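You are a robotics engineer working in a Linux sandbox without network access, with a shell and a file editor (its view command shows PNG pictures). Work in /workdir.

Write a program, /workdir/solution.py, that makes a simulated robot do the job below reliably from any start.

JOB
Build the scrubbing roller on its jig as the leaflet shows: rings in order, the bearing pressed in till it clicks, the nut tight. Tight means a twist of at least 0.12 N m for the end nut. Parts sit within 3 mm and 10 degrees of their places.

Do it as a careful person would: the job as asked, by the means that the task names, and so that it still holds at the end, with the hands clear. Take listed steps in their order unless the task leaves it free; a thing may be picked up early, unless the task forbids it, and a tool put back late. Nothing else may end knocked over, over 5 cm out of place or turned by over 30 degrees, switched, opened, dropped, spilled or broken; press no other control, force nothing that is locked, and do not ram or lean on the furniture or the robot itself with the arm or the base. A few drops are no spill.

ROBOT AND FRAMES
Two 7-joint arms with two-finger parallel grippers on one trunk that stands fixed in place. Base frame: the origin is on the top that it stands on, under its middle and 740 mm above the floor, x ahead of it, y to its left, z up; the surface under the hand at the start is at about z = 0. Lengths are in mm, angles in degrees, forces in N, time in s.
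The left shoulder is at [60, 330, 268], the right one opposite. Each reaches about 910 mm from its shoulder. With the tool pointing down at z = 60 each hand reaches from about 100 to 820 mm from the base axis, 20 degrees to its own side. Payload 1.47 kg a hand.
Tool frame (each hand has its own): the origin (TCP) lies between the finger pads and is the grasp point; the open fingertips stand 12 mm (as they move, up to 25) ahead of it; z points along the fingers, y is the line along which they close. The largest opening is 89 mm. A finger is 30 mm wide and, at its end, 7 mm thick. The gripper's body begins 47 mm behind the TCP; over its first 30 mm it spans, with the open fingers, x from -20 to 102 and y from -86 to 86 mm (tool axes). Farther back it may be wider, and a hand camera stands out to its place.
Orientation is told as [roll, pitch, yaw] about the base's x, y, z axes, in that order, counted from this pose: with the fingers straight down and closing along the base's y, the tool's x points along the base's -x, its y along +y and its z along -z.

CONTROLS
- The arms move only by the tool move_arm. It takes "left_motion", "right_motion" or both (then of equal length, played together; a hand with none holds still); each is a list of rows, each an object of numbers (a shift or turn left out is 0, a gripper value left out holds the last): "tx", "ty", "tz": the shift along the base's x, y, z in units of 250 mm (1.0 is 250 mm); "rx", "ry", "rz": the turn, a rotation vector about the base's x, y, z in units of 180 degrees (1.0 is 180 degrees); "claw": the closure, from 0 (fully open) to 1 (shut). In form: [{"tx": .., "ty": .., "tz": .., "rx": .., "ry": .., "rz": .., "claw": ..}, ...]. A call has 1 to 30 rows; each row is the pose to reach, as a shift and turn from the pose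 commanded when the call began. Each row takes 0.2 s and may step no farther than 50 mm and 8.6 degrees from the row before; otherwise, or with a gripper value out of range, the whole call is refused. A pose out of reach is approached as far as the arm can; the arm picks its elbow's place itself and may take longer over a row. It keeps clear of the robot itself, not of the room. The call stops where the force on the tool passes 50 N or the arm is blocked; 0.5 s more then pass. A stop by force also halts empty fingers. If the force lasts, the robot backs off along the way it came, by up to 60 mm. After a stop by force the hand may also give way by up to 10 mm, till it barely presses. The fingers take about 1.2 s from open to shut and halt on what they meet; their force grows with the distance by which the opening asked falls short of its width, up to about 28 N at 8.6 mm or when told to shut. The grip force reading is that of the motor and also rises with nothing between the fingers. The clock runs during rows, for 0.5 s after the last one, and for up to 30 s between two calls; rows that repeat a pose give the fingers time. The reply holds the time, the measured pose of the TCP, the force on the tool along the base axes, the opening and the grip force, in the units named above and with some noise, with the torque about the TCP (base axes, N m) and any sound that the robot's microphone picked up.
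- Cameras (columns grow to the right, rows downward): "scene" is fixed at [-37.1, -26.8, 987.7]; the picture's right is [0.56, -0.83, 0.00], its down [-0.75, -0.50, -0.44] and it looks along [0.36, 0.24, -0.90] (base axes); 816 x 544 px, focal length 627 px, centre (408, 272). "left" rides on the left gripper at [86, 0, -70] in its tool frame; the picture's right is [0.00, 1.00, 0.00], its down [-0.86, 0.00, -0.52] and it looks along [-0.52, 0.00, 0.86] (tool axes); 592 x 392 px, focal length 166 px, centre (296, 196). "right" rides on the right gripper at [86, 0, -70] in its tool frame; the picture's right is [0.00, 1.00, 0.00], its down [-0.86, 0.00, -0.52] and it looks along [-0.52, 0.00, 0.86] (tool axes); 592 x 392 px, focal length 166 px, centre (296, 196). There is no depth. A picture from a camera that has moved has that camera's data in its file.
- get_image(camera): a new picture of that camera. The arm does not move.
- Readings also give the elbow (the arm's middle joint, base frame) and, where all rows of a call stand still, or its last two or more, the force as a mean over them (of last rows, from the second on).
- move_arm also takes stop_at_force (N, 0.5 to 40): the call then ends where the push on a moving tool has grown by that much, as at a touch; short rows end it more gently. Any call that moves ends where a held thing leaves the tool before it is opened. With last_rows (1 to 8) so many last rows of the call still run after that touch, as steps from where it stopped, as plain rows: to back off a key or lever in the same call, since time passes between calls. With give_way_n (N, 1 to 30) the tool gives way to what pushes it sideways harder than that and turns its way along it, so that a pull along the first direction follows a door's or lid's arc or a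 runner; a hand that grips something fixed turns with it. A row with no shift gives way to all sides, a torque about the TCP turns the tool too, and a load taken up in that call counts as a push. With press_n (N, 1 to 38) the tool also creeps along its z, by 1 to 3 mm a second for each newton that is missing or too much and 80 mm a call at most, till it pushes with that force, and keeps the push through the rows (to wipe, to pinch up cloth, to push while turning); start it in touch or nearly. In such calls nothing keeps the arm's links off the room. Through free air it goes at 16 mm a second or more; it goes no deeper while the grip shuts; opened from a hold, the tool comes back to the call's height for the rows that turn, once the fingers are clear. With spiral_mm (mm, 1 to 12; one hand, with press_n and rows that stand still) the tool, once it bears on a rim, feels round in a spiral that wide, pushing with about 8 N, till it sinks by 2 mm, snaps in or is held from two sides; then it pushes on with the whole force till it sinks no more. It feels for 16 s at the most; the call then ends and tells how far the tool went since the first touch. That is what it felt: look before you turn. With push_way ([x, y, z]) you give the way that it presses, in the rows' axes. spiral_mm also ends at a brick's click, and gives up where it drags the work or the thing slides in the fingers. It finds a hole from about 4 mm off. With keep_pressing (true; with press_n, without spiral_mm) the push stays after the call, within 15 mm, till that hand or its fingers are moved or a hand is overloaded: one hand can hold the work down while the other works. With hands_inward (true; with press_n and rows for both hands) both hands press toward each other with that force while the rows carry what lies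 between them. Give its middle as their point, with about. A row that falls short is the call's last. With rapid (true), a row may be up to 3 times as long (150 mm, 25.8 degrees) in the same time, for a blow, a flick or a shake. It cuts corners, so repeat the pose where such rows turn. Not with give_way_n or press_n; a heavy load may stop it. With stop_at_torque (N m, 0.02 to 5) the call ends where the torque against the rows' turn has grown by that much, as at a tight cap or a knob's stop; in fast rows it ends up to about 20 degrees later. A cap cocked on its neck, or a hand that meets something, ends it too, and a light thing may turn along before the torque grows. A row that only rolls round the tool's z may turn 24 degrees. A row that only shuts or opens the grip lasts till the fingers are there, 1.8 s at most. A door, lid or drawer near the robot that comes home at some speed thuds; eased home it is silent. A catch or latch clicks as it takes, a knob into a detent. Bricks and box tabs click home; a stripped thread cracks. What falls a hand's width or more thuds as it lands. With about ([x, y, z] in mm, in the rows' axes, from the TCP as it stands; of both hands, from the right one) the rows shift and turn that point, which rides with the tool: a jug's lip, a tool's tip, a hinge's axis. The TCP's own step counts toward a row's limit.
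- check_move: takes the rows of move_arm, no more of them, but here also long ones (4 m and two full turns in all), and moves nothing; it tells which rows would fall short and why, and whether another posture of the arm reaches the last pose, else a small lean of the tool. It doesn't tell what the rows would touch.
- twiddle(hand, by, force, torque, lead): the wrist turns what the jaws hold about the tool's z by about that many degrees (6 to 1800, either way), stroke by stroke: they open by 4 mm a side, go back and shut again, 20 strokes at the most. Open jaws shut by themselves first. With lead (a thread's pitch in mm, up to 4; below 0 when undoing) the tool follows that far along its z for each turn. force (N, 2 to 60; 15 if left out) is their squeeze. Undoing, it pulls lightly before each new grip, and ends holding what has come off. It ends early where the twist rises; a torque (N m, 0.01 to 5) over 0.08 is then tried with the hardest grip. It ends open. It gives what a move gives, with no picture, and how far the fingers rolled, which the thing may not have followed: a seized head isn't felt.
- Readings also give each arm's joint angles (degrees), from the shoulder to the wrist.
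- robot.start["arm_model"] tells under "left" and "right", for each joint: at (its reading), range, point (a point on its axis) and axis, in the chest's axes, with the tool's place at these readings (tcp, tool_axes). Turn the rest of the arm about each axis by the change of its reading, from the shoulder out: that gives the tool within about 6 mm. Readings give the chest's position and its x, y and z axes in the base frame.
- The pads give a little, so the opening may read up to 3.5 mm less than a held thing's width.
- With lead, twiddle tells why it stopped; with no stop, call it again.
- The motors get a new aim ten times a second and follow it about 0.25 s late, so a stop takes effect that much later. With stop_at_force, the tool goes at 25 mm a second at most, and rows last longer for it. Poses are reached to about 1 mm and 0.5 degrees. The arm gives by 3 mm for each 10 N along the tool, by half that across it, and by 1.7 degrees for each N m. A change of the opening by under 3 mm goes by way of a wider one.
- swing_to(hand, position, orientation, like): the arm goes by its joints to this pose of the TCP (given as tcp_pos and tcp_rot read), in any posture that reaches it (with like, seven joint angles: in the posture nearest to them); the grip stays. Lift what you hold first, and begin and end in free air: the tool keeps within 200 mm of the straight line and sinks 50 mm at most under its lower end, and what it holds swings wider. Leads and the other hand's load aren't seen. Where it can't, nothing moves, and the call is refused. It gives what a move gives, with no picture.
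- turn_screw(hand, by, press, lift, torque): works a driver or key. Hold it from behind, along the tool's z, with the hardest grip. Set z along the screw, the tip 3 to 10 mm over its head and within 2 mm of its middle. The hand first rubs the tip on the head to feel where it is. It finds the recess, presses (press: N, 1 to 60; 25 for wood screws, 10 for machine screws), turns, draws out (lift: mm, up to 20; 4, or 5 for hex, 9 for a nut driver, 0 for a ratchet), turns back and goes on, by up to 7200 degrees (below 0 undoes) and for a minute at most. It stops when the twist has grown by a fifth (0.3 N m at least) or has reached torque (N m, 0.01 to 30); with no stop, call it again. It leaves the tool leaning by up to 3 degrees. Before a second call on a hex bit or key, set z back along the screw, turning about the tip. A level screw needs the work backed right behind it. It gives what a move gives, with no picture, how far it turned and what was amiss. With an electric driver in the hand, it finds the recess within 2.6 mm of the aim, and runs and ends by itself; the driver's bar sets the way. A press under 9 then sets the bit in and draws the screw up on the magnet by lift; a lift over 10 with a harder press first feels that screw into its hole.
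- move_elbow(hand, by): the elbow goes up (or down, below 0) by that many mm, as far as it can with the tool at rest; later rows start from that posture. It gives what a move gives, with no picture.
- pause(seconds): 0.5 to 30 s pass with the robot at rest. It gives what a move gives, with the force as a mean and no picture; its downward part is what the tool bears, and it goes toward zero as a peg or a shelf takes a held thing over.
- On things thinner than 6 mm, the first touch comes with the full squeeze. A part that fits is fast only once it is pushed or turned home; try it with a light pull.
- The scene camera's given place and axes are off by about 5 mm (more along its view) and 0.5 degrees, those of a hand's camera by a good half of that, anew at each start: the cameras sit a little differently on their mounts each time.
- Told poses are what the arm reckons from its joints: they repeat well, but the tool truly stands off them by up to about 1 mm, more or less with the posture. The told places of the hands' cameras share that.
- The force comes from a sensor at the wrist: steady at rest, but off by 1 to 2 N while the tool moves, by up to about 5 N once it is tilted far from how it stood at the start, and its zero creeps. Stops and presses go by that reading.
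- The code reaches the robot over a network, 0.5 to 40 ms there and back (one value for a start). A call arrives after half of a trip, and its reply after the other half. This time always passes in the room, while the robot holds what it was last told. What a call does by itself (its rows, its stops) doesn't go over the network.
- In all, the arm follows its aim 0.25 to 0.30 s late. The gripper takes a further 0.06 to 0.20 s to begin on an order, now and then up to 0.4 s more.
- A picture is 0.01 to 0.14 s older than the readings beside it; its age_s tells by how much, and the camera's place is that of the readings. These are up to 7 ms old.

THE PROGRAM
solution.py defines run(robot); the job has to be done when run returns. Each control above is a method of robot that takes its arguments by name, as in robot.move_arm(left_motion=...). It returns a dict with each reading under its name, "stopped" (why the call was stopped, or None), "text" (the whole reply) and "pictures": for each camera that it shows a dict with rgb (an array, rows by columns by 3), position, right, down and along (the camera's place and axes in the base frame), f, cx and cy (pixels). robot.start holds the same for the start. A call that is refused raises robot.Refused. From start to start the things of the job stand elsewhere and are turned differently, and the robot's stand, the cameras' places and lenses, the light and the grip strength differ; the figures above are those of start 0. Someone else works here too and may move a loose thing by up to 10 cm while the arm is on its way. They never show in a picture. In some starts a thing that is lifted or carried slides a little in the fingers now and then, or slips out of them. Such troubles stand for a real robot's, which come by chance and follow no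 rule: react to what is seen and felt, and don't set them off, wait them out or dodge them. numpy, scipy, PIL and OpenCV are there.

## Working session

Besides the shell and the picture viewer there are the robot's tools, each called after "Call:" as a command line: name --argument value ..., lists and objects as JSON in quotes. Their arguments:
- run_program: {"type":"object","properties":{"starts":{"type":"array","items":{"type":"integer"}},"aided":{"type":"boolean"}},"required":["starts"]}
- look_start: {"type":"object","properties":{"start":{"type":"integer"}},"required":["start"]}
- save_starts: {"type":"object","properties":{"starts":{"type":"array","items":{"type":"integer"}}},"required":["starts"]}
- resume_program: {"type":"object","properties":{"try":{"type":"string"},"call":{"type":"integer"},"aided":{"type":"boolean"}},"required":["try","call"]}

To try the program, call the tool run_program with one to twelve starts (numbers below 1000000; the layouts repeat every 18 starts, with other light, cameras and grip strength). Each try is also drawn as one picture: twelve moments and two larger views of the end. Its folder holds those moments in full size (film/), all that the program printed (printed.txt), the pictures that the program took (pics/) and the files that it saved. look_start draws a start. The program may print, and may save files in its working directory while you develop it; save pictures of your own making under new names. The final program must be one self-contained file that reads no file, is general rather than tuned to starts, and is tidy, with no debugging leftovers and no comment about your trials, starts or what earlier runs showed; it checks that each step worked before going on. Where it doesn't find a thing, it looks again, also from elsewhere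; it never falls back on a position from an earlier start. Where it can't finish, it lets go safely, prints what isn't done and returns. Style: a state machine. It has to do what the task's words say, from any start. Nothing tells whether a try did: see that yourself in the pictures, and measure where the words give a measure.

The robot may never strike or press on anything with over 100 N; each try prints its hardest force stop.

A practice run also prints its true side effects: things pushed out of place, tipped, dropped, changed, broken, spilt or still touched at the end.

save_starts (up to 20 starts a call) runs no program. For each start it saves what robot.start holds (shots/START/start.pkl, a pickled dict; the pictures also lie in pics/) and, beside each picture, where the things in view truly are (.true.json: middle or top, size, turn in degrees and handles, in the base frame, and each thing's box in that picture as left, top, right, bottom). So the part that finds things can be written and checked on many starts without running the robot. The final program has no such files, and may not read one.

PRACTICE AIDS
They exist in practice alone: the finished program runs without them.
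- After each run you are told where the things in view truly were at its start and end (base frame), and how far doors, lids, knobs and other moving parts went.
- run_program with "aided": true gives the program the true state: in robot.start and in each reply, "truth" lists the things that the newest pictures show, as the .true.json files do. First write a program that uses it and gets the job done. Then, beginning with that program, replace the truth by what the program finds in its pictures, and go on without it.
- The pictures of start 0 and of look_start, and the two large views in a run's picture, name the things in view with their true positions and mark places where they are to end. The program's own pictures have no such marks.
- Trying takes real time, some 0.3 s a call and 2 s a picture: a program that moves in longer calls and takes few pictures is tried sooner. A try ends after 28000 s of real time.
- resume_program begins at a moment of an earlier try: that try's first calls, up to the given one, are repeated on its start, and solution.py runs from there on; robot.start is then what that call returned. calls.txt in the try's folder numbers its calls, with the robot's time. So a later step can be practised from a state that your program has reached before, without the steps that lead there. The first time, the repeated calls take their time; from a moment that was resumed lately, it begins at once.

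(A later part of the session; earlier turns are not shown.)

Call:
run_program --starts '[36,37,38,39,40,41,42,44,46,48,49,50]' --aided true

```text
start 36: the program ran to its end; ended at 780 s after 355 calls; force stops 0; side effects: none; picture: runs/022_start36/film.png
truly, at the start (base frame, mm): roller core middle [395.0, 89.0, 94.0], turned 165.0 degrees; climbing ring middle [457.0, 328.0, 8.0], turned -172.0 degrees; blue brush ring middle [197.0, 97.0, 9.0], turned -151.0 degrees; yellow brush ring middle [142.0, 234.0, 9.0], turned 89.0 degrees; blue brush ring middle [235.0, 248.0, 9.0], turned -63.0 degrees; blue brush ring middle [363.0, -171.0, 9.0], turned -142.0 degrees; yellow brush ring middle [361.0, -38.0, 9.0], turned 122.0 degrees; blue brush ring middle [186.0, 404.0, 9.0], turned 37.0 degrees; climbing ring middle [510.0, 81.0, 8.0], turned -73.0 degrees; end disc middle [322.0, 484.0, 8.0], turned 115.0 degrees; roller bearing middle [477.0, 154.0, 4.0], turned -13.0 degrees; end nut middle [305.0, 41.0, 8.0], turned 30.0 degrees; carton of backwash hose middle [655.0, 650.0, 40.0], turned -92.0 degrees; roller leaflet middle [663.0, 206.0, 133.0], turned -89.0 degrees
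truly, at the end (base frame, mm): roller core middle [350.0, 200.0, 108.0], turned -153.0 degrees; climbing ring middle [350.0, 200.0, 42.0], turned -153.0 degrees; blue brush ring middle [350.0, 200.0, 95.0], turned -93.0 degrees; yellow brush ring middle [350.0, 200.0, 77.0], turned 28.0 degrees; blue brush ring middle [350.0, 200.0, 59.0], turned -33.0 degrees; blue brush ring middle [350.0, 200.0, 149.0], turned -94.0 degrees; yellow brush ring middle [350.0, 200.0, 131.0], turned 148.0 degrees; blue brush ring middle [350.0, 200.0, 113.0], turned -36.0 degrees; climbing ring middle [350.0, 200.0, 166.0], turned -154.0 degrees; end disc middle [350.0, 200.0, 182.0], turned 87.0 degrees; roller bearing middle [350.0, 200.0, 189.0], turned 17.0 degrees; end nut middle [350.0, 200.0, 202.0], turned -46.0 degrees; valve rotor middle [290.0, 890.0, 50.0], turned -60.0 degrees
The roller is built: rings in order, bearing clicked in, nut tight.

start 37: the program ran to its end; ended at 698 s after 289 calls; force stops 0; side effects: none; picture: runs/022_start37/film.png
truly, at the start (base frame, mm): roller core middle [478.0, 56.0, 94.0], turned -143.0 degrees; climbing ring middle [224.0, 254.0, 8.0], turned -4.0 degrees; blue brush ring middle [76.0, 100.0, 9.0], turned -54.0 degrees; yellow brush ring middle [356.0, 330.0, 9.0], turned -48.0 degrees; blue brush ring middle [408.0, 516.0, 9.0], turned -2.0 degrees; blue brush ring middle [274.0, -81.0, 9.0], turned -179.0 degrees; yellow brush ring middle [374.0, -108.0, 9.0], turned -59.0 degrees; blue brush ring middle [491.0, 411.0, 9.0], turned -100.0 degrees; climbing ring middle [484.0, 290.0, 8.0], turned 175.0 degrees; end disc middle [232.0, 408.0, 8.0], turned 177.0 degrees; roller bearing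 middle [263.0, 336.0, 4.0], turned -121.0 degrees; end nut middle [334.0, 80.0, 8.0], turned 158.0 degrees; roller leaflet middle [664.0, 200.0, 133.0], turned -90.0 degrees; carton of skimmer baskets middle [655.0, -200.0, 70.0], turned -94.0 degrees; carton of backwash hose middle [655.0, 650.0, 40.0], turned -92.0 degrees
truly, at the end (base frame, mm): roller core middle [350.0, 200.0, 108.0], turned -93.0 degrees; climbing ring middle [350.0, 200.0, 42.0], turned 25.0 degrees; blue brush ring middle [350.0, 200.0, 113.0], turned -92.0 degrees; yellow brush ring middle [350.0, 200.0, 77.0], turned -32.0 degrees; blue brush ring middle [350.0, 200.0, 149.0], turned -33.0 degrees; blue brush ring middle [350.0, 200.0, 95.0], turned -152.0 degrees; yellow brush ring middle [350.0, 200.0, 131.0], turned -33.0 degrees; blue brush ring middle [350.0, 200.0, 59.0], turned 88.0 degrees; climbing ring middle [350.0, 199.0, 166.0], turned 27.0 degrees; end disc middle [350.0, 200.0, 182.0], turned 145.0 degrees; roller bearing middle [350.0, 200.0, 189.0], turned -153.0 degrees; end nut middle [350.0, 200.0, 202.0], turned 77.0 degrees; valve rotor middle [290.0, 890.0, 50.0], turned -60.0 degrees
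The roller is built: rings in order, bearing clicked in, nut tight.

start 38: the program ran to its end; ended at 753 s after 322 calls; force stops 0; side effects: none; picture: runs/022_start38/film.png
truly, at the start (base frame, mm): roller core middle [231.0, 2.0, 94.0], turned 131.0 degrees; climbing ring middle [155.0, 194.0, 8.0], turned 32.0 degrees; blue brush ring middle [486.0, -205.0, 9.0], turned -68.0 degrees; yellow brush ring middle [221.0, 337.0, 9.0], turned 71.0 degrees; blue brush ring middle [312.0, 461.0, 9.0], turned -33.0 degrees; blue brush ring middle [504.0, 57.0, 9.0], turned -32.0 degrees; yellow brush ring middle [115.0, -2.0, 9.0], turned -168.0 degrees; blue brush ring middle [370.0, 238.0, 9.0], turned -34.0 degrees; climbing ring middle [347.0, -197.0, 8.0], turned 98.0 degrees; end disc middle [423.0, 381.0, 8.0], turned 85.0 degrees; roller bearing middle [527.0, 340.0, 4.0], turned -12.0 degrees; end nut middle [422.0, 19.0, 8.0], turned -151.0 degrees; roller leaflet middle [665.0, 84.0, 133.0], turned -90.0 degrees; carton of backwash hose middle [655.0, 550.0, 40.0], turned -92.0 degrees; valve rotor middle [290.0, 790.0, 50.0], turned -60.0 degrees; valve lid middle [459.0, 805.0, 28.0], turned -90.0 degrees
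truly, at the end (base frame, mm): roller core middle [350.0, 100.0, 108.0], turned 87.0 degrees; climbing ring middle [350.0, 100.0, 42.0], turned 27.0 degrees; blue brush ring middle [350.0, 100.0, 113.0], turned -153.0 degrees; yellow brush ring middle [350.0, 100.0, 131.0], turned 27.0 degrees; blue brush ring middle [350.0, 100.0, 149.0], turned -93.0 degrees; blue brush ring middle [350.0, 100.0, 95.0], turned 87.0 degrees; yellow brush ring middle [350.0, 100.0, 77.0], turned -153.0 degrees; blue brush ring middle [350.0, 100.0, 59.0], turned -33.0 degrees; climbing ring middle [350.0, 100.0, 166.0], turned 147.0 degrees; end disc middle [350.0, 100.0, 182.0], turned 87.0 degrees; roller bearing middle [350.0, 100.0, 189.0], turned -165.0 degrees; end nut middle [350.0, 100.0, 202.0], turned 113.0 degrees; valve rotor middle [290.0, 790.0, 50.0], turned -60.0 degrees; thrust collar middle [235.0, 888.0, 4.0], turned -90.0 degrees
The roller is built: rings in order, bearing clicked in, nut tight.

start 39: the program ran to its end; ended at 760 s after 333 calls; force stops 0; side effects: none; picture: runs/022_start39/film.png
truly, at the start (base frame, mm): roller core middle [97.0, 1.0, 94.0], turned 177.0 degrees; climbing ring middle [437.0, -75.0, 8.0], turned -170.0 degrees; blue brush ring middle [337.0, 163.0, 9.0], turned -6.0 degrees; yellow brush ring middle [460.0, 253.0, 9.0], turned 28.0 degrees; blue brush ring middle [349.0, 271.0, 9.0], turned -127.0 degrees; blue brush ring middle [180.0, -150.0, 9.0], turned -65.0 degrees; yellow brush ring middle [44.0, -196.0, 9.0], turned -138.0 degrees; blue brush ring middle [222.0, 259.0, 9.0], turned 134.0 degrees; climbing ring middle [395.0, -259.0, 8.0], turned -107.0 degrees; end disc middle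 [189.0, 2.0, 8.0], turned -139.0 degrees; roller bearing middle [153.0, 152.0, 4.0], turned 49.0 degrees; end nut middle [356.0, -119.0, 8.0], turned 127.0 degrees; roller leaflet middle [614.0, 50.0, 133.0], turned -90.0 degrees; carton of skimmer baskets middle [605.0, -350.0, 70.0], turned -94.0 degrees; carton of backwash hose middle [605.0, 500.0, 40.0], turned -92.0 degrees
truly, at the end (base frame, mm): roller core middle [300.0, 50.0, 108.0], turned -153.0 degrees; climbing ring middle [300.0, 50.0, 42.0], turned 87.0 degrees; blue brush ring middle [300.0, 50.0, 59.0], turned -33.0 degrees; yellow brush ring middle [300.0, 50.0, 77.0], turned 149.0 degrees; blue brush ring middle [300.0, 50.0, 113.0], turned -151.0 degrees; blue brush ring middle [300.0, 50.0, 149.0], turned -91.0 degrees; yellow brush ring middle [300.0, 50.0, 131.0], turned -91.0 degrees; blue brush ring middle [300.0, 50.0, 95.0], turned 89.0 degrees; climbing ring middle [300.0, 50.0, 166.0], turned -32.0 degrees; end disc middle [300.0, 50.0, 182.0], turned -93.0 degrees; end nut middle [300.0, 50.0, 202.0], turned 52.0 degrees; valve rotor middle [240.0, 740.0, 50.0], turned -60.0 degrees; thrust collar middle [185.0, 838.0, 4.0], turned -90.0 degrees; valve lid middle [409.0, 755.0, 28.0], turned -90.0 degrees; spider gasket middle [225.0, 945.0, 9.0], turned -70.0 degrees
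Setback: the blue brush ring is not under the hand.
The roller is built: rings in order, bearing clicked in, nut tight.

start 40: the program ran to its end; ended at 777 s after 320 calls; force stops 0; side effects: none; picture: runs/022_start40/film.png
truly, at the start (base frame, mm): roller core middle [482.0, 54.0, 94.0], turned -73.0 degrees; climbing ring middle [286.0, 135.0, 8.0], turned 2.0 degrees; blue brush ring middle [227.0, -134.0, 9.0], turned -141.0 degrees; yellow brush ring middle [286.0, -39.0, 9.0], turned 13.0 degrees; blue brush ring middle [467.0, 308.0, 9.0], turned -172.0 degrees; blue brush ring middle [408.0, -173.0, 9.0], turned 103.0 degrees; yellow brush ring middle [163.0, -261.0, 9.0], turned 125.0 degrees; blue brush ring middle [335.0, 241.0, 9.0], turned 173.0 degrees; climbing ring middle [173.0, 144.0, 8.0], turned 57.0 degrees; end disc middle [302.0, 322.0, 8.0], turned -1.0 degrees; roller bearing middle [347.0, 394.0, 4.0], turned -126.0 degrees; end nut middle [400.0, 119.0, 8.0], turned 35.0 degrees; roller leaflet middle [644.0, 63.0, 133.0], turned -92.0 degrees; carton of skimmer baskets middle [655.0, -350.0, 70.0], turned -94.0 degrees; carton of backwash hose middle [655.0, 500.0, 40.0], turned -92.0 degrees
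truly, at the end (base frame, mm): roller core middle [350.0, 50.0, 108.0], turned -93.0 degrees; climbing ring middle [350.0, 50.0, 42.0], turned -93.0 degrees; blue brush ring middle [350.0, 50.0, 95.0], turned -93.0 degrees; yellow brush ring middle [350.0, 50.0, 77.0], turned 87.0 degrees; blue brush ring middle [350.0, 50.0, 149.0], turned -153.0 degrees; blue brush ring middle [350.0, 50.0, 113.0], turned 87.0 degrees; yellow brush ring middle [350.0, 50.0, 131.0], turned 148.0 degrees; blue brush ring middle [350.0, 50.0, 59.0], turned 147.0 degrees; climbing ring middle [350.0, 50.0, 166.0], turned 87.0 degrees; end disc middle [350.0, 50.0, 182.0], turned -33.0 degrees; roller bearing middle [350.0, 50.0, 189.0], turned -158.0 degrees; end nut middle [350.0, 50.0, 202.0], turned 145.0 degrees; valve rotor middle [290.0, 740.0, 50.0], turned -60.0 degrees; thrust collar middle [235.0, 838.0, 4.0], turned -90.0 degrees; valve lid middle [459.0, 755.0, 28.0], turned -90.0 degrees
Setback: the hand met something on its way to the end nut.
Setback: the hand met something on its way to the end nut.
Setback: the hand met something on its way to the end nut.
Setback: the hand met something on its way to the end nut.
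The roller is built: rings in order, bearing clicked in, nut tight.

start 41: the program ran to its end; ended at 753 s after 316 calls; force stops 0; side effects: none; picture: runs/022_start41/film.png
truly, at the start (base frame, mm): roller core middle [344.0, -187.0, 94.0], turned -155.0 degrees; climbing ring middle [175.0, 91.0, 8.0], turned 63.0 degrees; blue brush ring middle [197.0, -20.0, 9.0], turned -72.0 degrees; yellow brush ring middle [115.0, 231.0, 9.0], turned -57.0 degrees; blue brush ring middle [333.0, 209.0, 9.0], turned 128.0 degrees; blue brush ring middle [373.0, -340.0, 9.0], turned 100.0 degrees; yellow brush ring middle [358.0, -66.0, 9.0], turned 79.0 degrees; blue brush ring middle [451.0, 297.0, 9.0], turned -47.0 degrees; climbing ring middle [61.0, -103.0, 8.0], turned 51.0 degrees; end disc middle [447.0, 103.0, 8.0], turned 7.0 degrees; roller bearing middle [274.0, 423.0, 4.0], turned -28.0 degrees; end nut middle [448.0, -116.0, 8.0], turned -154.0 degrees; roller leaflet middle [614.0, 50.0, 133.0], turned -90.0 degrees; carton of skimmer baskets middle [605.0, -350.0, 70.0], turned -94.0 degrees
truly, at the end (base frame, mm): climbing ring middle [300.0, 49.0, 42.0], turned 88.0 degrees; blue brush ring middle [300.0, 50.0, 59.0], turned -37.0 degrees; yellow brush ring middle [300.0, 50.0, 131.0], turned -91.0 degrees; blue brush ring middle [300.0, 49.0, 95.0], turned 88.0 degrees; blue brush ring middle [300.0, 50.0, 149.0], turned 149.0 degrees; yellow brush ring middle [300.0, 50.0, 77.0], turned 32.0 degrees; blue brush ring middle [300.0, 50.0, 113.0], turned 29.0 degrees; climbing ring middle [300.0, 50.0, 166.0], turned 152.0 degrees; end disc middle [300.0, 50.0, 182.0], turned -151.0 degrees; roller bearing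 middle [300.0, 50.0, 189.0], turned -127.0 degrees; end nut middle [300.0, 50.0, 202.0], turned 15.0 degrees; valve rotor middle [240.0, 740.0, 50.0], turned -60.0 degrees; thrust collar middle [185.0, 838.0, 4.0], turned -90.0 degrees; valve lid middle [409.0, 755.0, 28.0], turned -90.0 degrees
Setback: the end nut has shifted in the hand.
The roller is built: rings in order, bearing clicked in, nut tight.

start 42: the program ran to its end; ended at 718 s after 309 calls; force stops 0; side effects: none; picture: runs/022_start42/film.png
truly, at the start (base frame, mm): roller core middle [366.0, 66.0, 94.0], turned 26.0 degrees; climbing ring middle [150.0, 267.0, 8.0], turned 96.0 degrees; blue brush ring middle [200.0, 104.0, 9.0], turned -66.0 degrees; yellow brush ring middle [279.0, 307.0, 9.0], turned 61.0 degrees; blue brush ring middle [470.0, 156.0, 9.0], turned -121.0 degrees; blue brush ring middle [316.0, -166.0, 9.0], turned 125.0 degrees; yellow brush ring middle [475.0, -39.0, 9.0], turned 53.0 degrees; blue brush ring middle [245.0, 408.0, 9.0], turned -155.0 degrees; climbing ring middle [477.0, 361.0, 8.0], turned -118.0 degrees; end disc middle [387.0, 322.0, 8.0], turned 28.0 degrees; roller bearing middle [345.0, 476.0, 4.0], turned 124.0 degrees; end nut middle [457.0, 37.0, 8.0], turned -162.0 degrees; roller leaflet middle [664.0, 200.0, 133.0], turned -90.0 degrees; carton of skimmer baskets middle [655.0, -200.0, 70.0], turned -94.0 degrees
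truly, at the end (base frame, mm): roller core middle [350.0, 200.0, 108.0], turned 85.0 degrees; climbing ring middle [350.0, 200.0, 166.0], turned 144.0 degrees; blue brush ring middle [350.0, 200.0, 95.0], turned -35.0 degrees; yellow brush ring middle [350.0, 200.0, 77.0], turned 25.0 degrees; blue brush ring middle [350.0, 200.0, 59.0], turned -35.0 degrees; blue brush ring middle [350.0, 200.0, 149.0], turned 145.0 degrees; yellow brush ring middle [350.0, 200.0, 131.0], turned 84.0 degrees; blue brush ring middle [350.0, 200.0, 113.0], turned 145.0 degrees; climbing ring middle [350.0, 200.0, 42.0], turned 25.0 degrees; end disc middle [350.0, 200.0, 182.0], turned 25.0 degrees; roller bearing middle [350.0, 200.0, 189.0], turned 92.0 degrees; end nut middle [350.0, 200.0, 202.0], turned 109.0 degrees; valve rotor middle [290.0, 890.0, 50.0], turned -60.0 degrees
Setback: the blue brush ring slipped out of the hand.
The roller is built: rings in order, bearing clicked in, nut tight.

start 44: the program ran to its end; ended at 756 s after 325 calls; force stops 0; side effects: none; picture: runs/022_start44/film.png
truly, at the start (base frame, mm): roller core middle [252.0, 93.0, 94.0], turned -102.0 degrees; climbing ring middle [455.0, 267.0, 8.0], turned -172.0 degrees; blue brush ring middle [156.0, 56.0, 9.0], turned 143.0 degrees; yellow brush ring middle [279.0, 363.0, 9.0], turned 10.0 degrees; blue brush ring middle [371.0, 349.0, 9.0], turned 107.0 degrees; blue brush ring middle [424.0, -223.0, 9.0], turned 134.0 degrees; yellow brush ring middle [395.0, -111.0, 9.0], turned 70.0 degrees; blue brush ring middle [316.0, 188.0, 9.0], turned -31.0 degrees; climbing ring middle [489.0, -19.0, 8.0], turned -19.0 degrees; end disc middle [401.0, 178.0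, 8.0], turned 119.0 degrees; roller bearing middle [169.0, 193.0, 4.0], turned 95.0 degrees; end nut middle [491.0, 133.0, 8.0], turned -81.0 degrees; roller leaflet middle [664.0, 50.0, 133.0], turned -90.0 degrees; carton of backwash hose middle [655.0, 500.0, 40.0], turned -92.0 degrees; carton of skimmer baskets middle [655.0, -350.0, 70.0], turned -94.0 degrees
truly, at the end (base frame, mm): roller core middle [350.0, 50.0, 108.0], turned -152.0 degrees; climbing ring middle [350.0, 50.0, 166.0], turned -151.0 degrees; blue brush ring middle [350.0, 50.0, 95.0], turned 147.0 degrees; yellow brush ring middle [350.0, 50.0, 131.0], turned -32.0 degrees; blue brush ring middle [350.0, 50.0, 149.0], turned 88.0 degrees; blue brush ring middle [350.0, 50.0, 113.0], turned 148.0 degrees; yellow brush ring middle [350.0, 50.0, 77.0], turned 89.0 degrees; blue brush ring middle [350.0, 50.0, 59.0], turned -31.0 degrees; climbing ring middle [350.0, 50.0, 42.0], turned -153.0 degrees; end disc middle [350.0, 50.0, 182.0], turned 88.0 degrees; roller bearing middle [350.0, 50.0, 189.0], turned 108.0 degrees; end nut middle [350.0, 50.0, 202.0], turned -81.0 degrees; valve rotor middle [290.0, 740.0, 50.0], turned -60.0 degrees; thrust collar middle [235.0, 838.0, 4.0], turned -90.0 degrees; valve lid middle [459.0, 755.0, 28.0], turned -90.0 degrees
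Setback: the blue brush ring is not under the hand.
Setback: the yellow brush ring has shifted in the hand.
The roller is built: rings in order, bearing clicked in, nut tight.

start 46: the program ran to its end; ended at 797 s after 346 calls; force stops 0; side effects: none; picture: runs/022_start46/film.png
truly, at the start (base frame, mm): roller core middle [488.0, 21.0, 94.0], turned -68.0 degrees; climbing ring middle [402.0, 467.0, 8.0], turned 125.0 degrees; blue brush ring middle [222.0, 229.0, 9.0], turned -99.0 degrees; yellow brush ring middle [413.0, 279.0, 9.0], turned -163.0 degrees; blue brush ring middle [201.0, 376.0, 9.0], turned 116.0 degrees; blue brush ring middle [381.0, -5.0, 9.0], turned 10.0 degrees; yellow brush ring middle [473.0, -122.0, 9.0], turned -44.0 degrees; blue brush ring middle [103.0, 515.0, 9.0], turned 99.0 degrees; climbing ring middle [153.0, -19.0, 8.0], turned 135.0 degrees; end disc middle [501.0, 447.0, 8.0], turned 169.0 degrees; roller bearing middle [521.0, 291.0, 4.0], turned -56.0 degrees; end nut middle [511.0, 182.0, 8.0], turned -142.0 degrees; roller leaflet middle [664.0, 200.0, 133.0], turned -90.0 degrees; carton of backwash hose middle [655.0, 650.0, 40.0], turned -92.0 degrees; carton of skimmer baskets middle [655.0, -200.0, 70.0], turned -94.0 degrees
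truly, at the end (base frame, mm): climbing ring middle [350.0, 200.0, 42.0], turned 86.0 degrees; blue brush ring middle [350.0, 200.0, 59.0], turned -92.0 degrees; yellow brush ring middle [350.0, 200.0, 77.0], turned 143.0 degrees; blue brush ring middle [350.0, 200.0, 113.0], turned 86.0 degrees; blue brush ring middle [350.0, 200.0, 95.0], turned 26.0 degrees; yellow brush ring middle [350.0, 200.0, 131.0], turned -34.0 degrees; blue brush ring middle [350.0, 200.0, 149.0], turned 25.0 degrees; climbing ring middle [350.0, 200.0, 166.0], turned 145.0 degrees; end disc middle [350.0, 200.0, 182.0], turned 86.0 degrees; roller bearing middle [350.0, 200.0, 189.0], turned -14.0 degrees; end nut middle [350.0, 200.0, 202.0], turned -98.0 degrees; valve rotor middle [290.0, 890.0, 50.0], turned -60.0 degrees
Setback: the hand met something on its way to the blue brush ring.
The roller is built: rings in order, bearing clicked in, nut tight.

start 48: the program ran to its end; ended at 859 s after 362 calls; force stops 0; side effects: none; picture: runs/022_start48/film.png
truly, at the start (base frame, mm): roller core middle [496.0, -31.0, 94.0], turned -119.0 degrees; climbing ring middle [365.0, 327.0, 8.0], turned 121.0 degrees; blue brush ring middle [266.0, 419.0, 9.0], turned 106.0 degrees; yellow brush ring middle [184.0, 217.0, 9.0], turned -63.0 degrees; blue brush ring middle [115.0, 440.0, 9.0], turned 174.0 degrees; blue brush ring middle [317.0, -134.0, 9.0], turned 168.0 degrees; yellow brush ring middle [225.0, 101.0, 9.0], turned 114.0 degrees; blue brush ring middle [470.0, 376.0, 9.0], turned -35.0 degrees; climbing ring middle [469.0, -173.0, 8.0], turned 142.0 degrees; end disc middle [509.0, 200.0, 8.0], turned 106.0 degrees; roller bearing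 middle [497.0, 298.0, 4.0], turned -30.0 degrees; end nut middle [426.0, 242.0, 8.0], turned -26.0 degrees; roller leaflet middle [664.0, 200.0, 133.0], turned -90.0 degrees; carton of skimmer baskets middle [655.0, -200.0, 70.0], turned -94.0 degrees
truly, at the end (base frame, mm): climbing ring middle [350.0, 200.0, 42.0], turned 24.0 degrees; blue brush ring middle [350.0, 200.0, 95.0], turned 23.0 degrees; yellow brush ring middle [350.0, 200.0, 77.0], turned -97.0 degrees; blue brush ring middle [350.0, 200.0, 149.0], turned 87.0 degrees; blue brush ring middle [350.0, 200.0, 113.0], turned -153.0 degrees; yellow brush ring middle [350.0, 200.0, 131.0], turned 147.0 degrees; blue brush ring middle [350.0, 200.0, 59.0], turned 143.0 degrees; climbing ring middle [350.0, 200.0, 166.0], turned -90.0 degrees; end disc middle [350.0, 200.0, 182.0], turned 147.0 degrees; roller bearing middle [350.0, 200.0, 189.0], turned 116.0 degrees; end nut middle [350.0, 200.0, 202.0], turned -122.0 degrees; valve rotor middle [290.0, 890.0, 50.0], turned -60.0 degrees
Setback: the yellow brush ring is not under the hand.
Setback: the hand met something on its way to the end nut.
Setback: the hand met something on its way to the end nut.
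The roller is built: rings in order, bearing clicked in, nut tight.

start 49: the program ran to its end; ended at 863 s after 469 calls; force stops 0; side effects: none; picture: runs/022_start49/film.png
truly, at the start (base frame, mm): roller core middle [390.0, -350.0, 94.0], turned -41.0 degrees; climbing ring middle [251.0, -262.0, 8.0], turned 68.0 degrees; blue brush ring middle [154.0, -17.0, 9.0], turned -60.0 degrees; yellow brush ring middle [242.0, 108.0, 9.0], turned 53.0 degrees; blue brush ring middle [420.0, -17.0, 9.0], turned 35.0 degrees; blue brush ring middle [502.0, -435.0, 9.0], turned 17.0 degrees; yellow brush ring middle [153.0, -261.0, 9.0], turned -60.0 degrees; blue brush ring middle [276.0, -87.0, 9.0], turned 135.0 degrees; climbing ring middle [160.0, -147.0, 8.0], turned 18.0 degrees; end disc middle [251.0, 9.0, 8.0], turned -159.0 degrees; roller bearing middle [522.0, 12.0, 4.0], turned -77.0 degrees; end nut middle [299.0, -481.0, 8.0], turned 20.0 degrees; roller leaflet middle [665.0, -196.0, 133.0], turned -91.0 degrees; carton of skimmer baskets middle [655.0, -600.0, 70.0], turned -94.0 degrees; carton of backwash hose middle [655.0, 250.0, 40.0], turned -92.0 degrees
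truly, at the end (base frame, mm): roller core middle [350.0, -200.0, 108.0], turned -34.0 degrees; climbing ring middle [350.0, -200.0, 42.0], turned -154.0 degrees; blue brush ring middle [350.0, -200.0, 113.0], turned -93.0 degrees; yellow brush ring middle [350.0, -200.0, 131.0], turned 27.0 degrees; blue brush ring middle [350.0, -200.0, 95.0], turned 27.0 degrees; blue brush ring middle [350.0, -200.0, 149.0], turned -154.0 degrees; yellow brush ring middle [350.0, -200.0, 77.0], turned -38.0 degrees; blue brush ring middle [350.0, -200.0, 59.0], turned 146.0 degrees; climbing ring middle [350.0, -200.0, 166.0], turned -34.0 degrees; end disc middle [350.0, -200.0, 182.0], turned -154.0 degrees; roller bearing middle [350.0, -200.0, 189.0], turned -102.0 degrees; end nut middle [350.0, -200.0, 202.0], turned -24.0 degrees; thrust collar middle [235.0, 588.0, 4.0], turned -90.0 degrees; valve rotor middle [290.0, 490.0, 50.0], turned -60.0 degrees; valve lid middle [459.0, 505.0, 28.0], turned -90.0 degrees
Setback: the hand met something on its way to the climbing ring.
Setback: the blue brush ring is not under the hand.
The roller is built: rings in order, bearing clicked in, nut tight.

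start 50: the program ran to its end; ended at 702 s after 300 calls; force stops 0; side effects: none; picture: runs/022_start50/film.png
truly, at the start (base frame, mm): roller core middle [130.0, -79.0, 94.0], turned -128.0 degrees; climbing ring middle [258.0, 193.0, 8.0], turned 154.0 degrees; blue brush ring middle [411.0, -143.0, 9.0], turned 140.0 degrees; yellow brush ring middle [446.0, 364.0, 9.0], turned -3.0 degrees; blue brush ring middle [265.0, 346.0, 9.0], turned 45.0 degrees; blue brush ring middle [389.0, -33.0, 9.0], turned -133.0 degrees; yellow brush ring middle [157.0, -256.0, 9.0], turned 0.0 degrees; blue brush ring middle [96.0, 93.0, 9.0], turned -33.0 degrees; climbing ring middle [290.0, -75.0, 8.0], turned 56.0 degrees; end disc middle [418.0, 108.0, 8.0], turned 144.0 degrees; roller bearing middle [191.0, 74.0, 4.0], turned 155.0 degrees; end nut middle [207.0, -60.0, 8.0], turned 97.0 degrees; roller leaflet middle [605.0, 28.0, 133.0], turned -91.0 degrees; carton of backwash hose middle [605.0, 500.0, 40.0], turned -92.0 degrees; carton of skimmer baskets middle [605.0, -350.0, 70.0], turned -94.0 degrees
truly, at the end (base frame, mm): roller core middle [300.0, 50.0, 108.0], turned -152.0 degrees; climbing ring middle [300.0, 50.0, 166.0], turned 148.0 degrees; blue brush ring middle [300.0, 50.0, 113.0], turned 146.0 degrees; yellow brush ring middle [300.0, 50.0, 131.0], turned 149.0 degrees; blue brush ring middle [300.0, 50.0, 149.0], turned -33.0 degrees; blue brush ring middle [300.0, 50.0, 59.0], turned -28.0 degrees; yellow brush ring middle [300.0, 50.0, 77.0], turned 32.0 degrees; blue brush ring middle [300.0, 50.0, 95.0], turned -32.0 degrees; climbing ring middle [300.0, 50.0, 42.0], turned 32.0 degrees; end disc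 middle [300.0, 50.0, 182.0], turned -152.0 degrees; roller bearing middle [300.0, 50.0, 189.0], turned -55.0 degrees; end nut middle [300.0, 50.0, 202.0], turned 19.0 degrees; valve rotor middle [240.0, 740.0, 50.0], turned -60.0 degrees; valve lid middle [409.0, 755.0, 28.0], turned -90.0 degrees
The roller is built: rings in order, bearing clicked in, nut tight.
```

```bash
cd /workdir; grep -h -B3 "met something" runs/022_start{40,46,48,49}/dev.txt | grep -v "pic#" | cut -c1-250; grep -h -B4 -A8 "has shifted" runs/022_start{41,44}/dev.txt | cut -c1-170;  grep -h -B3 "slipped" runs/022_start42/dev.txt | cut -c1-170; grep -l leant runs/022*/dev.txt
```

```text
[11] close_in   
    534 l [397.7, 116.3, 257.8] [-0.1, 0.0, -137.0] F [0.1, -0.5, -0.2] gap 48.3 {'stop_at_force': 4.0} 
    541 l [398.4, 116.7, 92.0] [0.0, -0.2, -137.0] F [0.0, -0.4, 0.2] gap 48.3 {'stop_at_force': 5} ['stopped in row 19 (left hand): the force on the tool changed by as much as was asked; the commanded pose now l']
Setback: the hand met something on its way to the end nut.
--
[11] close_in   
    557 l [397.3, 115.9, 101.7] [-0.2, 0.3, 27.1] F [0.1, -0.4, -0.4] gap 48.3 {'stop_at_force': 5} ['stopped in row 18 (left hand): the force on the tool changed by as much as was asked; the commanded pose now l']
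Setback: the hand met something on its way to the end nut.
--
[11] close_in   
    582 r [395.4, 116.3, 91.8] [0.0, 0.1, -127.0] F [0.3, 0.3, 1.1] gap 48.8 {'stop_at_force': 5} ['stopped in row 19 (right hand): the force on the tool changed by as much as was asked; the commanded pose now ']
Setback: the hand met something on its way to the end nut.
--
[11] close_in   
    591 r [397.4, 118.3, 258.4] [-0.1, 0.0, 83.1] F [0.1, 0.5, -0.1] gap 48.8 {'stop_at_force': 4.0} 
    598 r [397.4, 118.8, 102.5] [0.0, 0.0, 82.6] F [0.0, 0.5, 0.2] gap 48.8 {'stop_at_force': 5} ['stopped in row 18 (right hand): the force on the tool changed by as much as was asked; the commanded pose now ']
Setback: the hand met something on its way to the end nut.
--
[2] close_in   
    199 r [221.2, 228.1, 211.8] [-0.1, -0.2, -165.8] F [-0.1, -0.3, 0.6] gap 79.4 {'stop_at_force': 5} 
Setback: the hand met something on its way to the blue brush ring.
--
[11] close_in   
    663 l [422.9, 240.8, 91.8] [0.1, -0.1, -148.4] F [1.1, 0.0, 0.7] gap 48.7 {'stop_at_force': 5} ['stopped in row 19 (left hand): the force on the tool changed by as much as was asked; the commanded pose now l']
Setback: the hand met something on its way to the end nut.
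--
    680 l [426.5, 242.9, 66.1] [-0.1, 0.0, 61.1] F [0.4, 0.0, -0.3] gap 48.7 {'stop_at_force': 4.0} 
    682 l [427.0, 241.8, 37.0] [0.1, 0.0, 61.1] F [0.4, -0.3, 0.2] gap 48.7 {'stop_at_force': 5} ['stopped in row 4 (left hand): the force on the tool changed by as much as was asked; the commanded pose now li']
Setback: the hand met something on its way to the end nut.
--
    188 r [249.6, -261.4, 63.3] [0.1, 0.1, -174.5] F [0.3, -0.1, 0.4] gap 79.2 {'stop_at_force': 5} 
    190 r [250.7, -261.0, 51.0] [0.1, 0.1, -174.5] F [0.2, -0.1, 0.1] gap 79.2 {'stop_at_force': 5} 
Setback: the hand met something on its way to the climbing ring.
    553 l [317.1, 27.1, 257.5] [-0.1, 0.1, -141.4] F [-0.1, 0.1, -0.4] gap 26.8  
    554 l [298.4, 48.4, 257.6] [0.1, 0.0, -109.8] F [0.4, -0.4, -0.5] gap 26.8  
[11] line_up   
    pic#74 left [([0.8, 0.3, 18.6], 0, -28)]
Setback: the end nut has shifted in the hand.
[11] recover   
[11] set_aside   
    556 l [339.6, -110.6, 258.2] [0.2, 0.1, -102.7] F [-0.1, -0.2, -0.3] gap 26.8  
    566 l [340.6, -110.4, 51.3] [0.2, 0.1, -102.7] F [0.0, -0.2, -0.4] gap 26.8 {'stop_at_force': 4.0} 
    569 l [340.4, -111.1, 25.7] [0.2, 0.1, -102.7] F [-0.1, -0.2, 0.0] gap 26.8 {'stop_at_force': 4.0} ['stopped in row 10 (left hand): the force on the tool changed by a
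    570 l [340.4, -111.1, 25.6] [0.2, 0.1, -102.7] F [0.0, -0.1, -0.1] gap 48.8  
    571 l [339.6, -110.5, 257.8] [-0.3, -0.1, -102.7] F [-0.5, -0.2, -0.7] gap 48.8  
[11] approach  [340.0, -110.8, 0.0, 0.0] 
--
    359 l [278.9, 363.2, 257.6] [0.1, 0.0, -170.9] F [-0.5, -0.4, -0.1] gap 56.5  
    363 l [351.2, 50.2, 258.4] [0.0, 0.0, 149.2] F [-0.3, -0.7, 0.0] gap 56.0  
[6] line_up   
    pic#48 left [([-0.1, 0.3, 20.4], 0, 0)]
Setback: the yellow brush ring has shifted in the hand.
[6] recover   
[6] set_aside   
    365 l [439.9, -91.2, 257.7] [0.1, 0.1, 147.2] F [-0.4, -0.4, -0.1] gap 56.0  
    374 l [439.7, -90.5, 47.8] [0.1, 0.1, 147.2] F [-0.7, -0.4, -0.2] gap 56.0 {'stop_at_force': 4.0} 
    376 l [440.0, -91.4, 30.2] [0.0, 0.1, 147.2] F [-0.6, -0.5, 0.7] gap 56.0 {'stop_at_force': 4.0} ['stopped in row 9 (left hand): the force on the tool changed by as m
    378 l [440.0, -91.4, 30.2] [0.0, 0.1, 147.2] F [-0.4, -0.6, 0.2] gap 79.2  
    379 l [440.0, -90.1, 257.4] [0.1, 0.1, 147.2] F [-0.2, -0.4, 0.1] gap 79.2  
[6] approach  [440.0, -90.9, 0.0, 0.0] 
    306 l [245.7, 406.9, 23.0] [0.1, 0.2, -157.6] F [0.3, -0.3, 0.0] gap 56.4  
[5] carry   
    310 l [246.3, 406.9, 258.5] [0.0, -0.2, -157.7] F [0.5, -0.2, -0.6] gap 0.0  ['heard: thud', 'stopped in row 11 (left hand): the held thing left the tool; the command
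Setback: the blue brush ring slipped out of the hand.
runs/022_start49/dev.txt
```

```bash
cd /workdir && grep -h -A1 "line_up" runs/02[12]*/dev.txt | grep "pic#" | sed 's/.*\[(\[//; s/)\]//; s/\]//' | awk -F, '{z=$3+0; if ($1*$1+$2*$2>6 || $4>1 || (z>23 && z<59) || z>63 || z<12) printf "%s,%s,%s t%s |", $1,$2,$3,$4; n++} END {print n}'; grep -c "press_n': 4" runs/022*/dev.txt | paste -sd' '; grep -h -B1 -A1 "snap" runs/022*/dev.txt | grep snap | cut -c1-130
```

```text
-0.9, -1.0, 21.9 t 180 |2.2, -1.1, 21.6 t 0 |3.3, -0.2, 61.3 t 0 |189
runs/022_start36/dev.txt:12 runs/022_start37/dev.txt:0 runs/022_start38/dev.txt:7 runs/022_start39/dev.txt:4 runs/022_start40/dev.txt:0 runs/022_start41/dev.txt:3 runs/022_start42/dev.txt:8 runs/022_start44/dev.txt:15 runs/022_start46/dev.txt:3 runs/022_start48/dev.txt:6 runs/022_start49/dev.txt:7 runs/022_start50/dev.txt:5
    602 l [349.8, 200.9, 219.2] [0.3, -0.2, 155.2] F [0.0, 0.0, 0.3] gap 14.4 {'stop_at_force': 4.0} ['heard: snap', 'stopped in r
    519 l [351.2, 199.4, 218.7] [-0.3, 0.0, 151.0] F [0.1, -0.4, -0.7] gap 14.8 {'stop_at_force': 4.0} ['heard: snap', 'stopped in
    576 l [350.4, 100.6, 218.1] [0.0, 0.0, 134.0] F [-0.5, -0.2, 0.0] gap 14.8 {'stop_at_force': 4.0} ['heard: snap', 'stopped in 
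    586 r [300.5, 48.4, 217.1] [0.2, 0.1, -130.9] F [-1.0, -0.4, 8.9] gap 14.7 {'press_n': 14} ['heard: snap']
    526 l [350.6, 48.9, 218.6] [0.1, -0.1, 164.4] F [0.0, -0.2, 0.0] gap 15.7 {'stop_at_force': 4.0} ['heard: snap', 'stopped in r
    523 l [299.1, 48.3, 218.9] [-0.1, -0.1, 113.0] F [0.2, -0.2, 0.1] gap 14.8 {'stop_at_force': 4.0} ['heard: snap', 'stopped in 
    543 l [351.4, 198.7, 218.8] [0.1, -0.1, 177.5] F [0.4, -0.2, -0.4] gap 14.8 {'stop_at_force': 4.0} ['heard: snap', 'stopped in
    578 l [351.4, 50.2, 218.6] [0.0, 0.4, 153.6] F [-0.3, -0.6, 0.0] gap 14.8 {'stop_at_force': 4.0} ['heard: snap', 'stopped in r
    614 l [349.9, 199.1, 218.2] [0.2, 0.2, 151.2] F [-0.2, 0.3, -0.5] gap 14.7 {'stop_at_force': 4.0} ['heard: snap', 'stopped in 
    649 l [350.4, 200.1, 218.2] [-0.1, -0.1, 174.4] F [0.4, 0.3, -0.2] gap 14.8 {'stop_at_force': 4.0} ['heard: snap', 'stopped in
    685 r [350.9, -198.9, 218.5] [0.1, 0.1, -165.7] F [0.1, -0.2, 0.2] gap 14.9 {'stop_at_force': 4.0} ['heard: snap', 'stopped in
    523 l [300.4, 49.9, 218.0] [-0.1, 0.1, 135.5] F [0.0, -0.2, -0.1] gap 14.9 {'stop_at_force': 4.0} ['heard: snap', 'stopped in 
```

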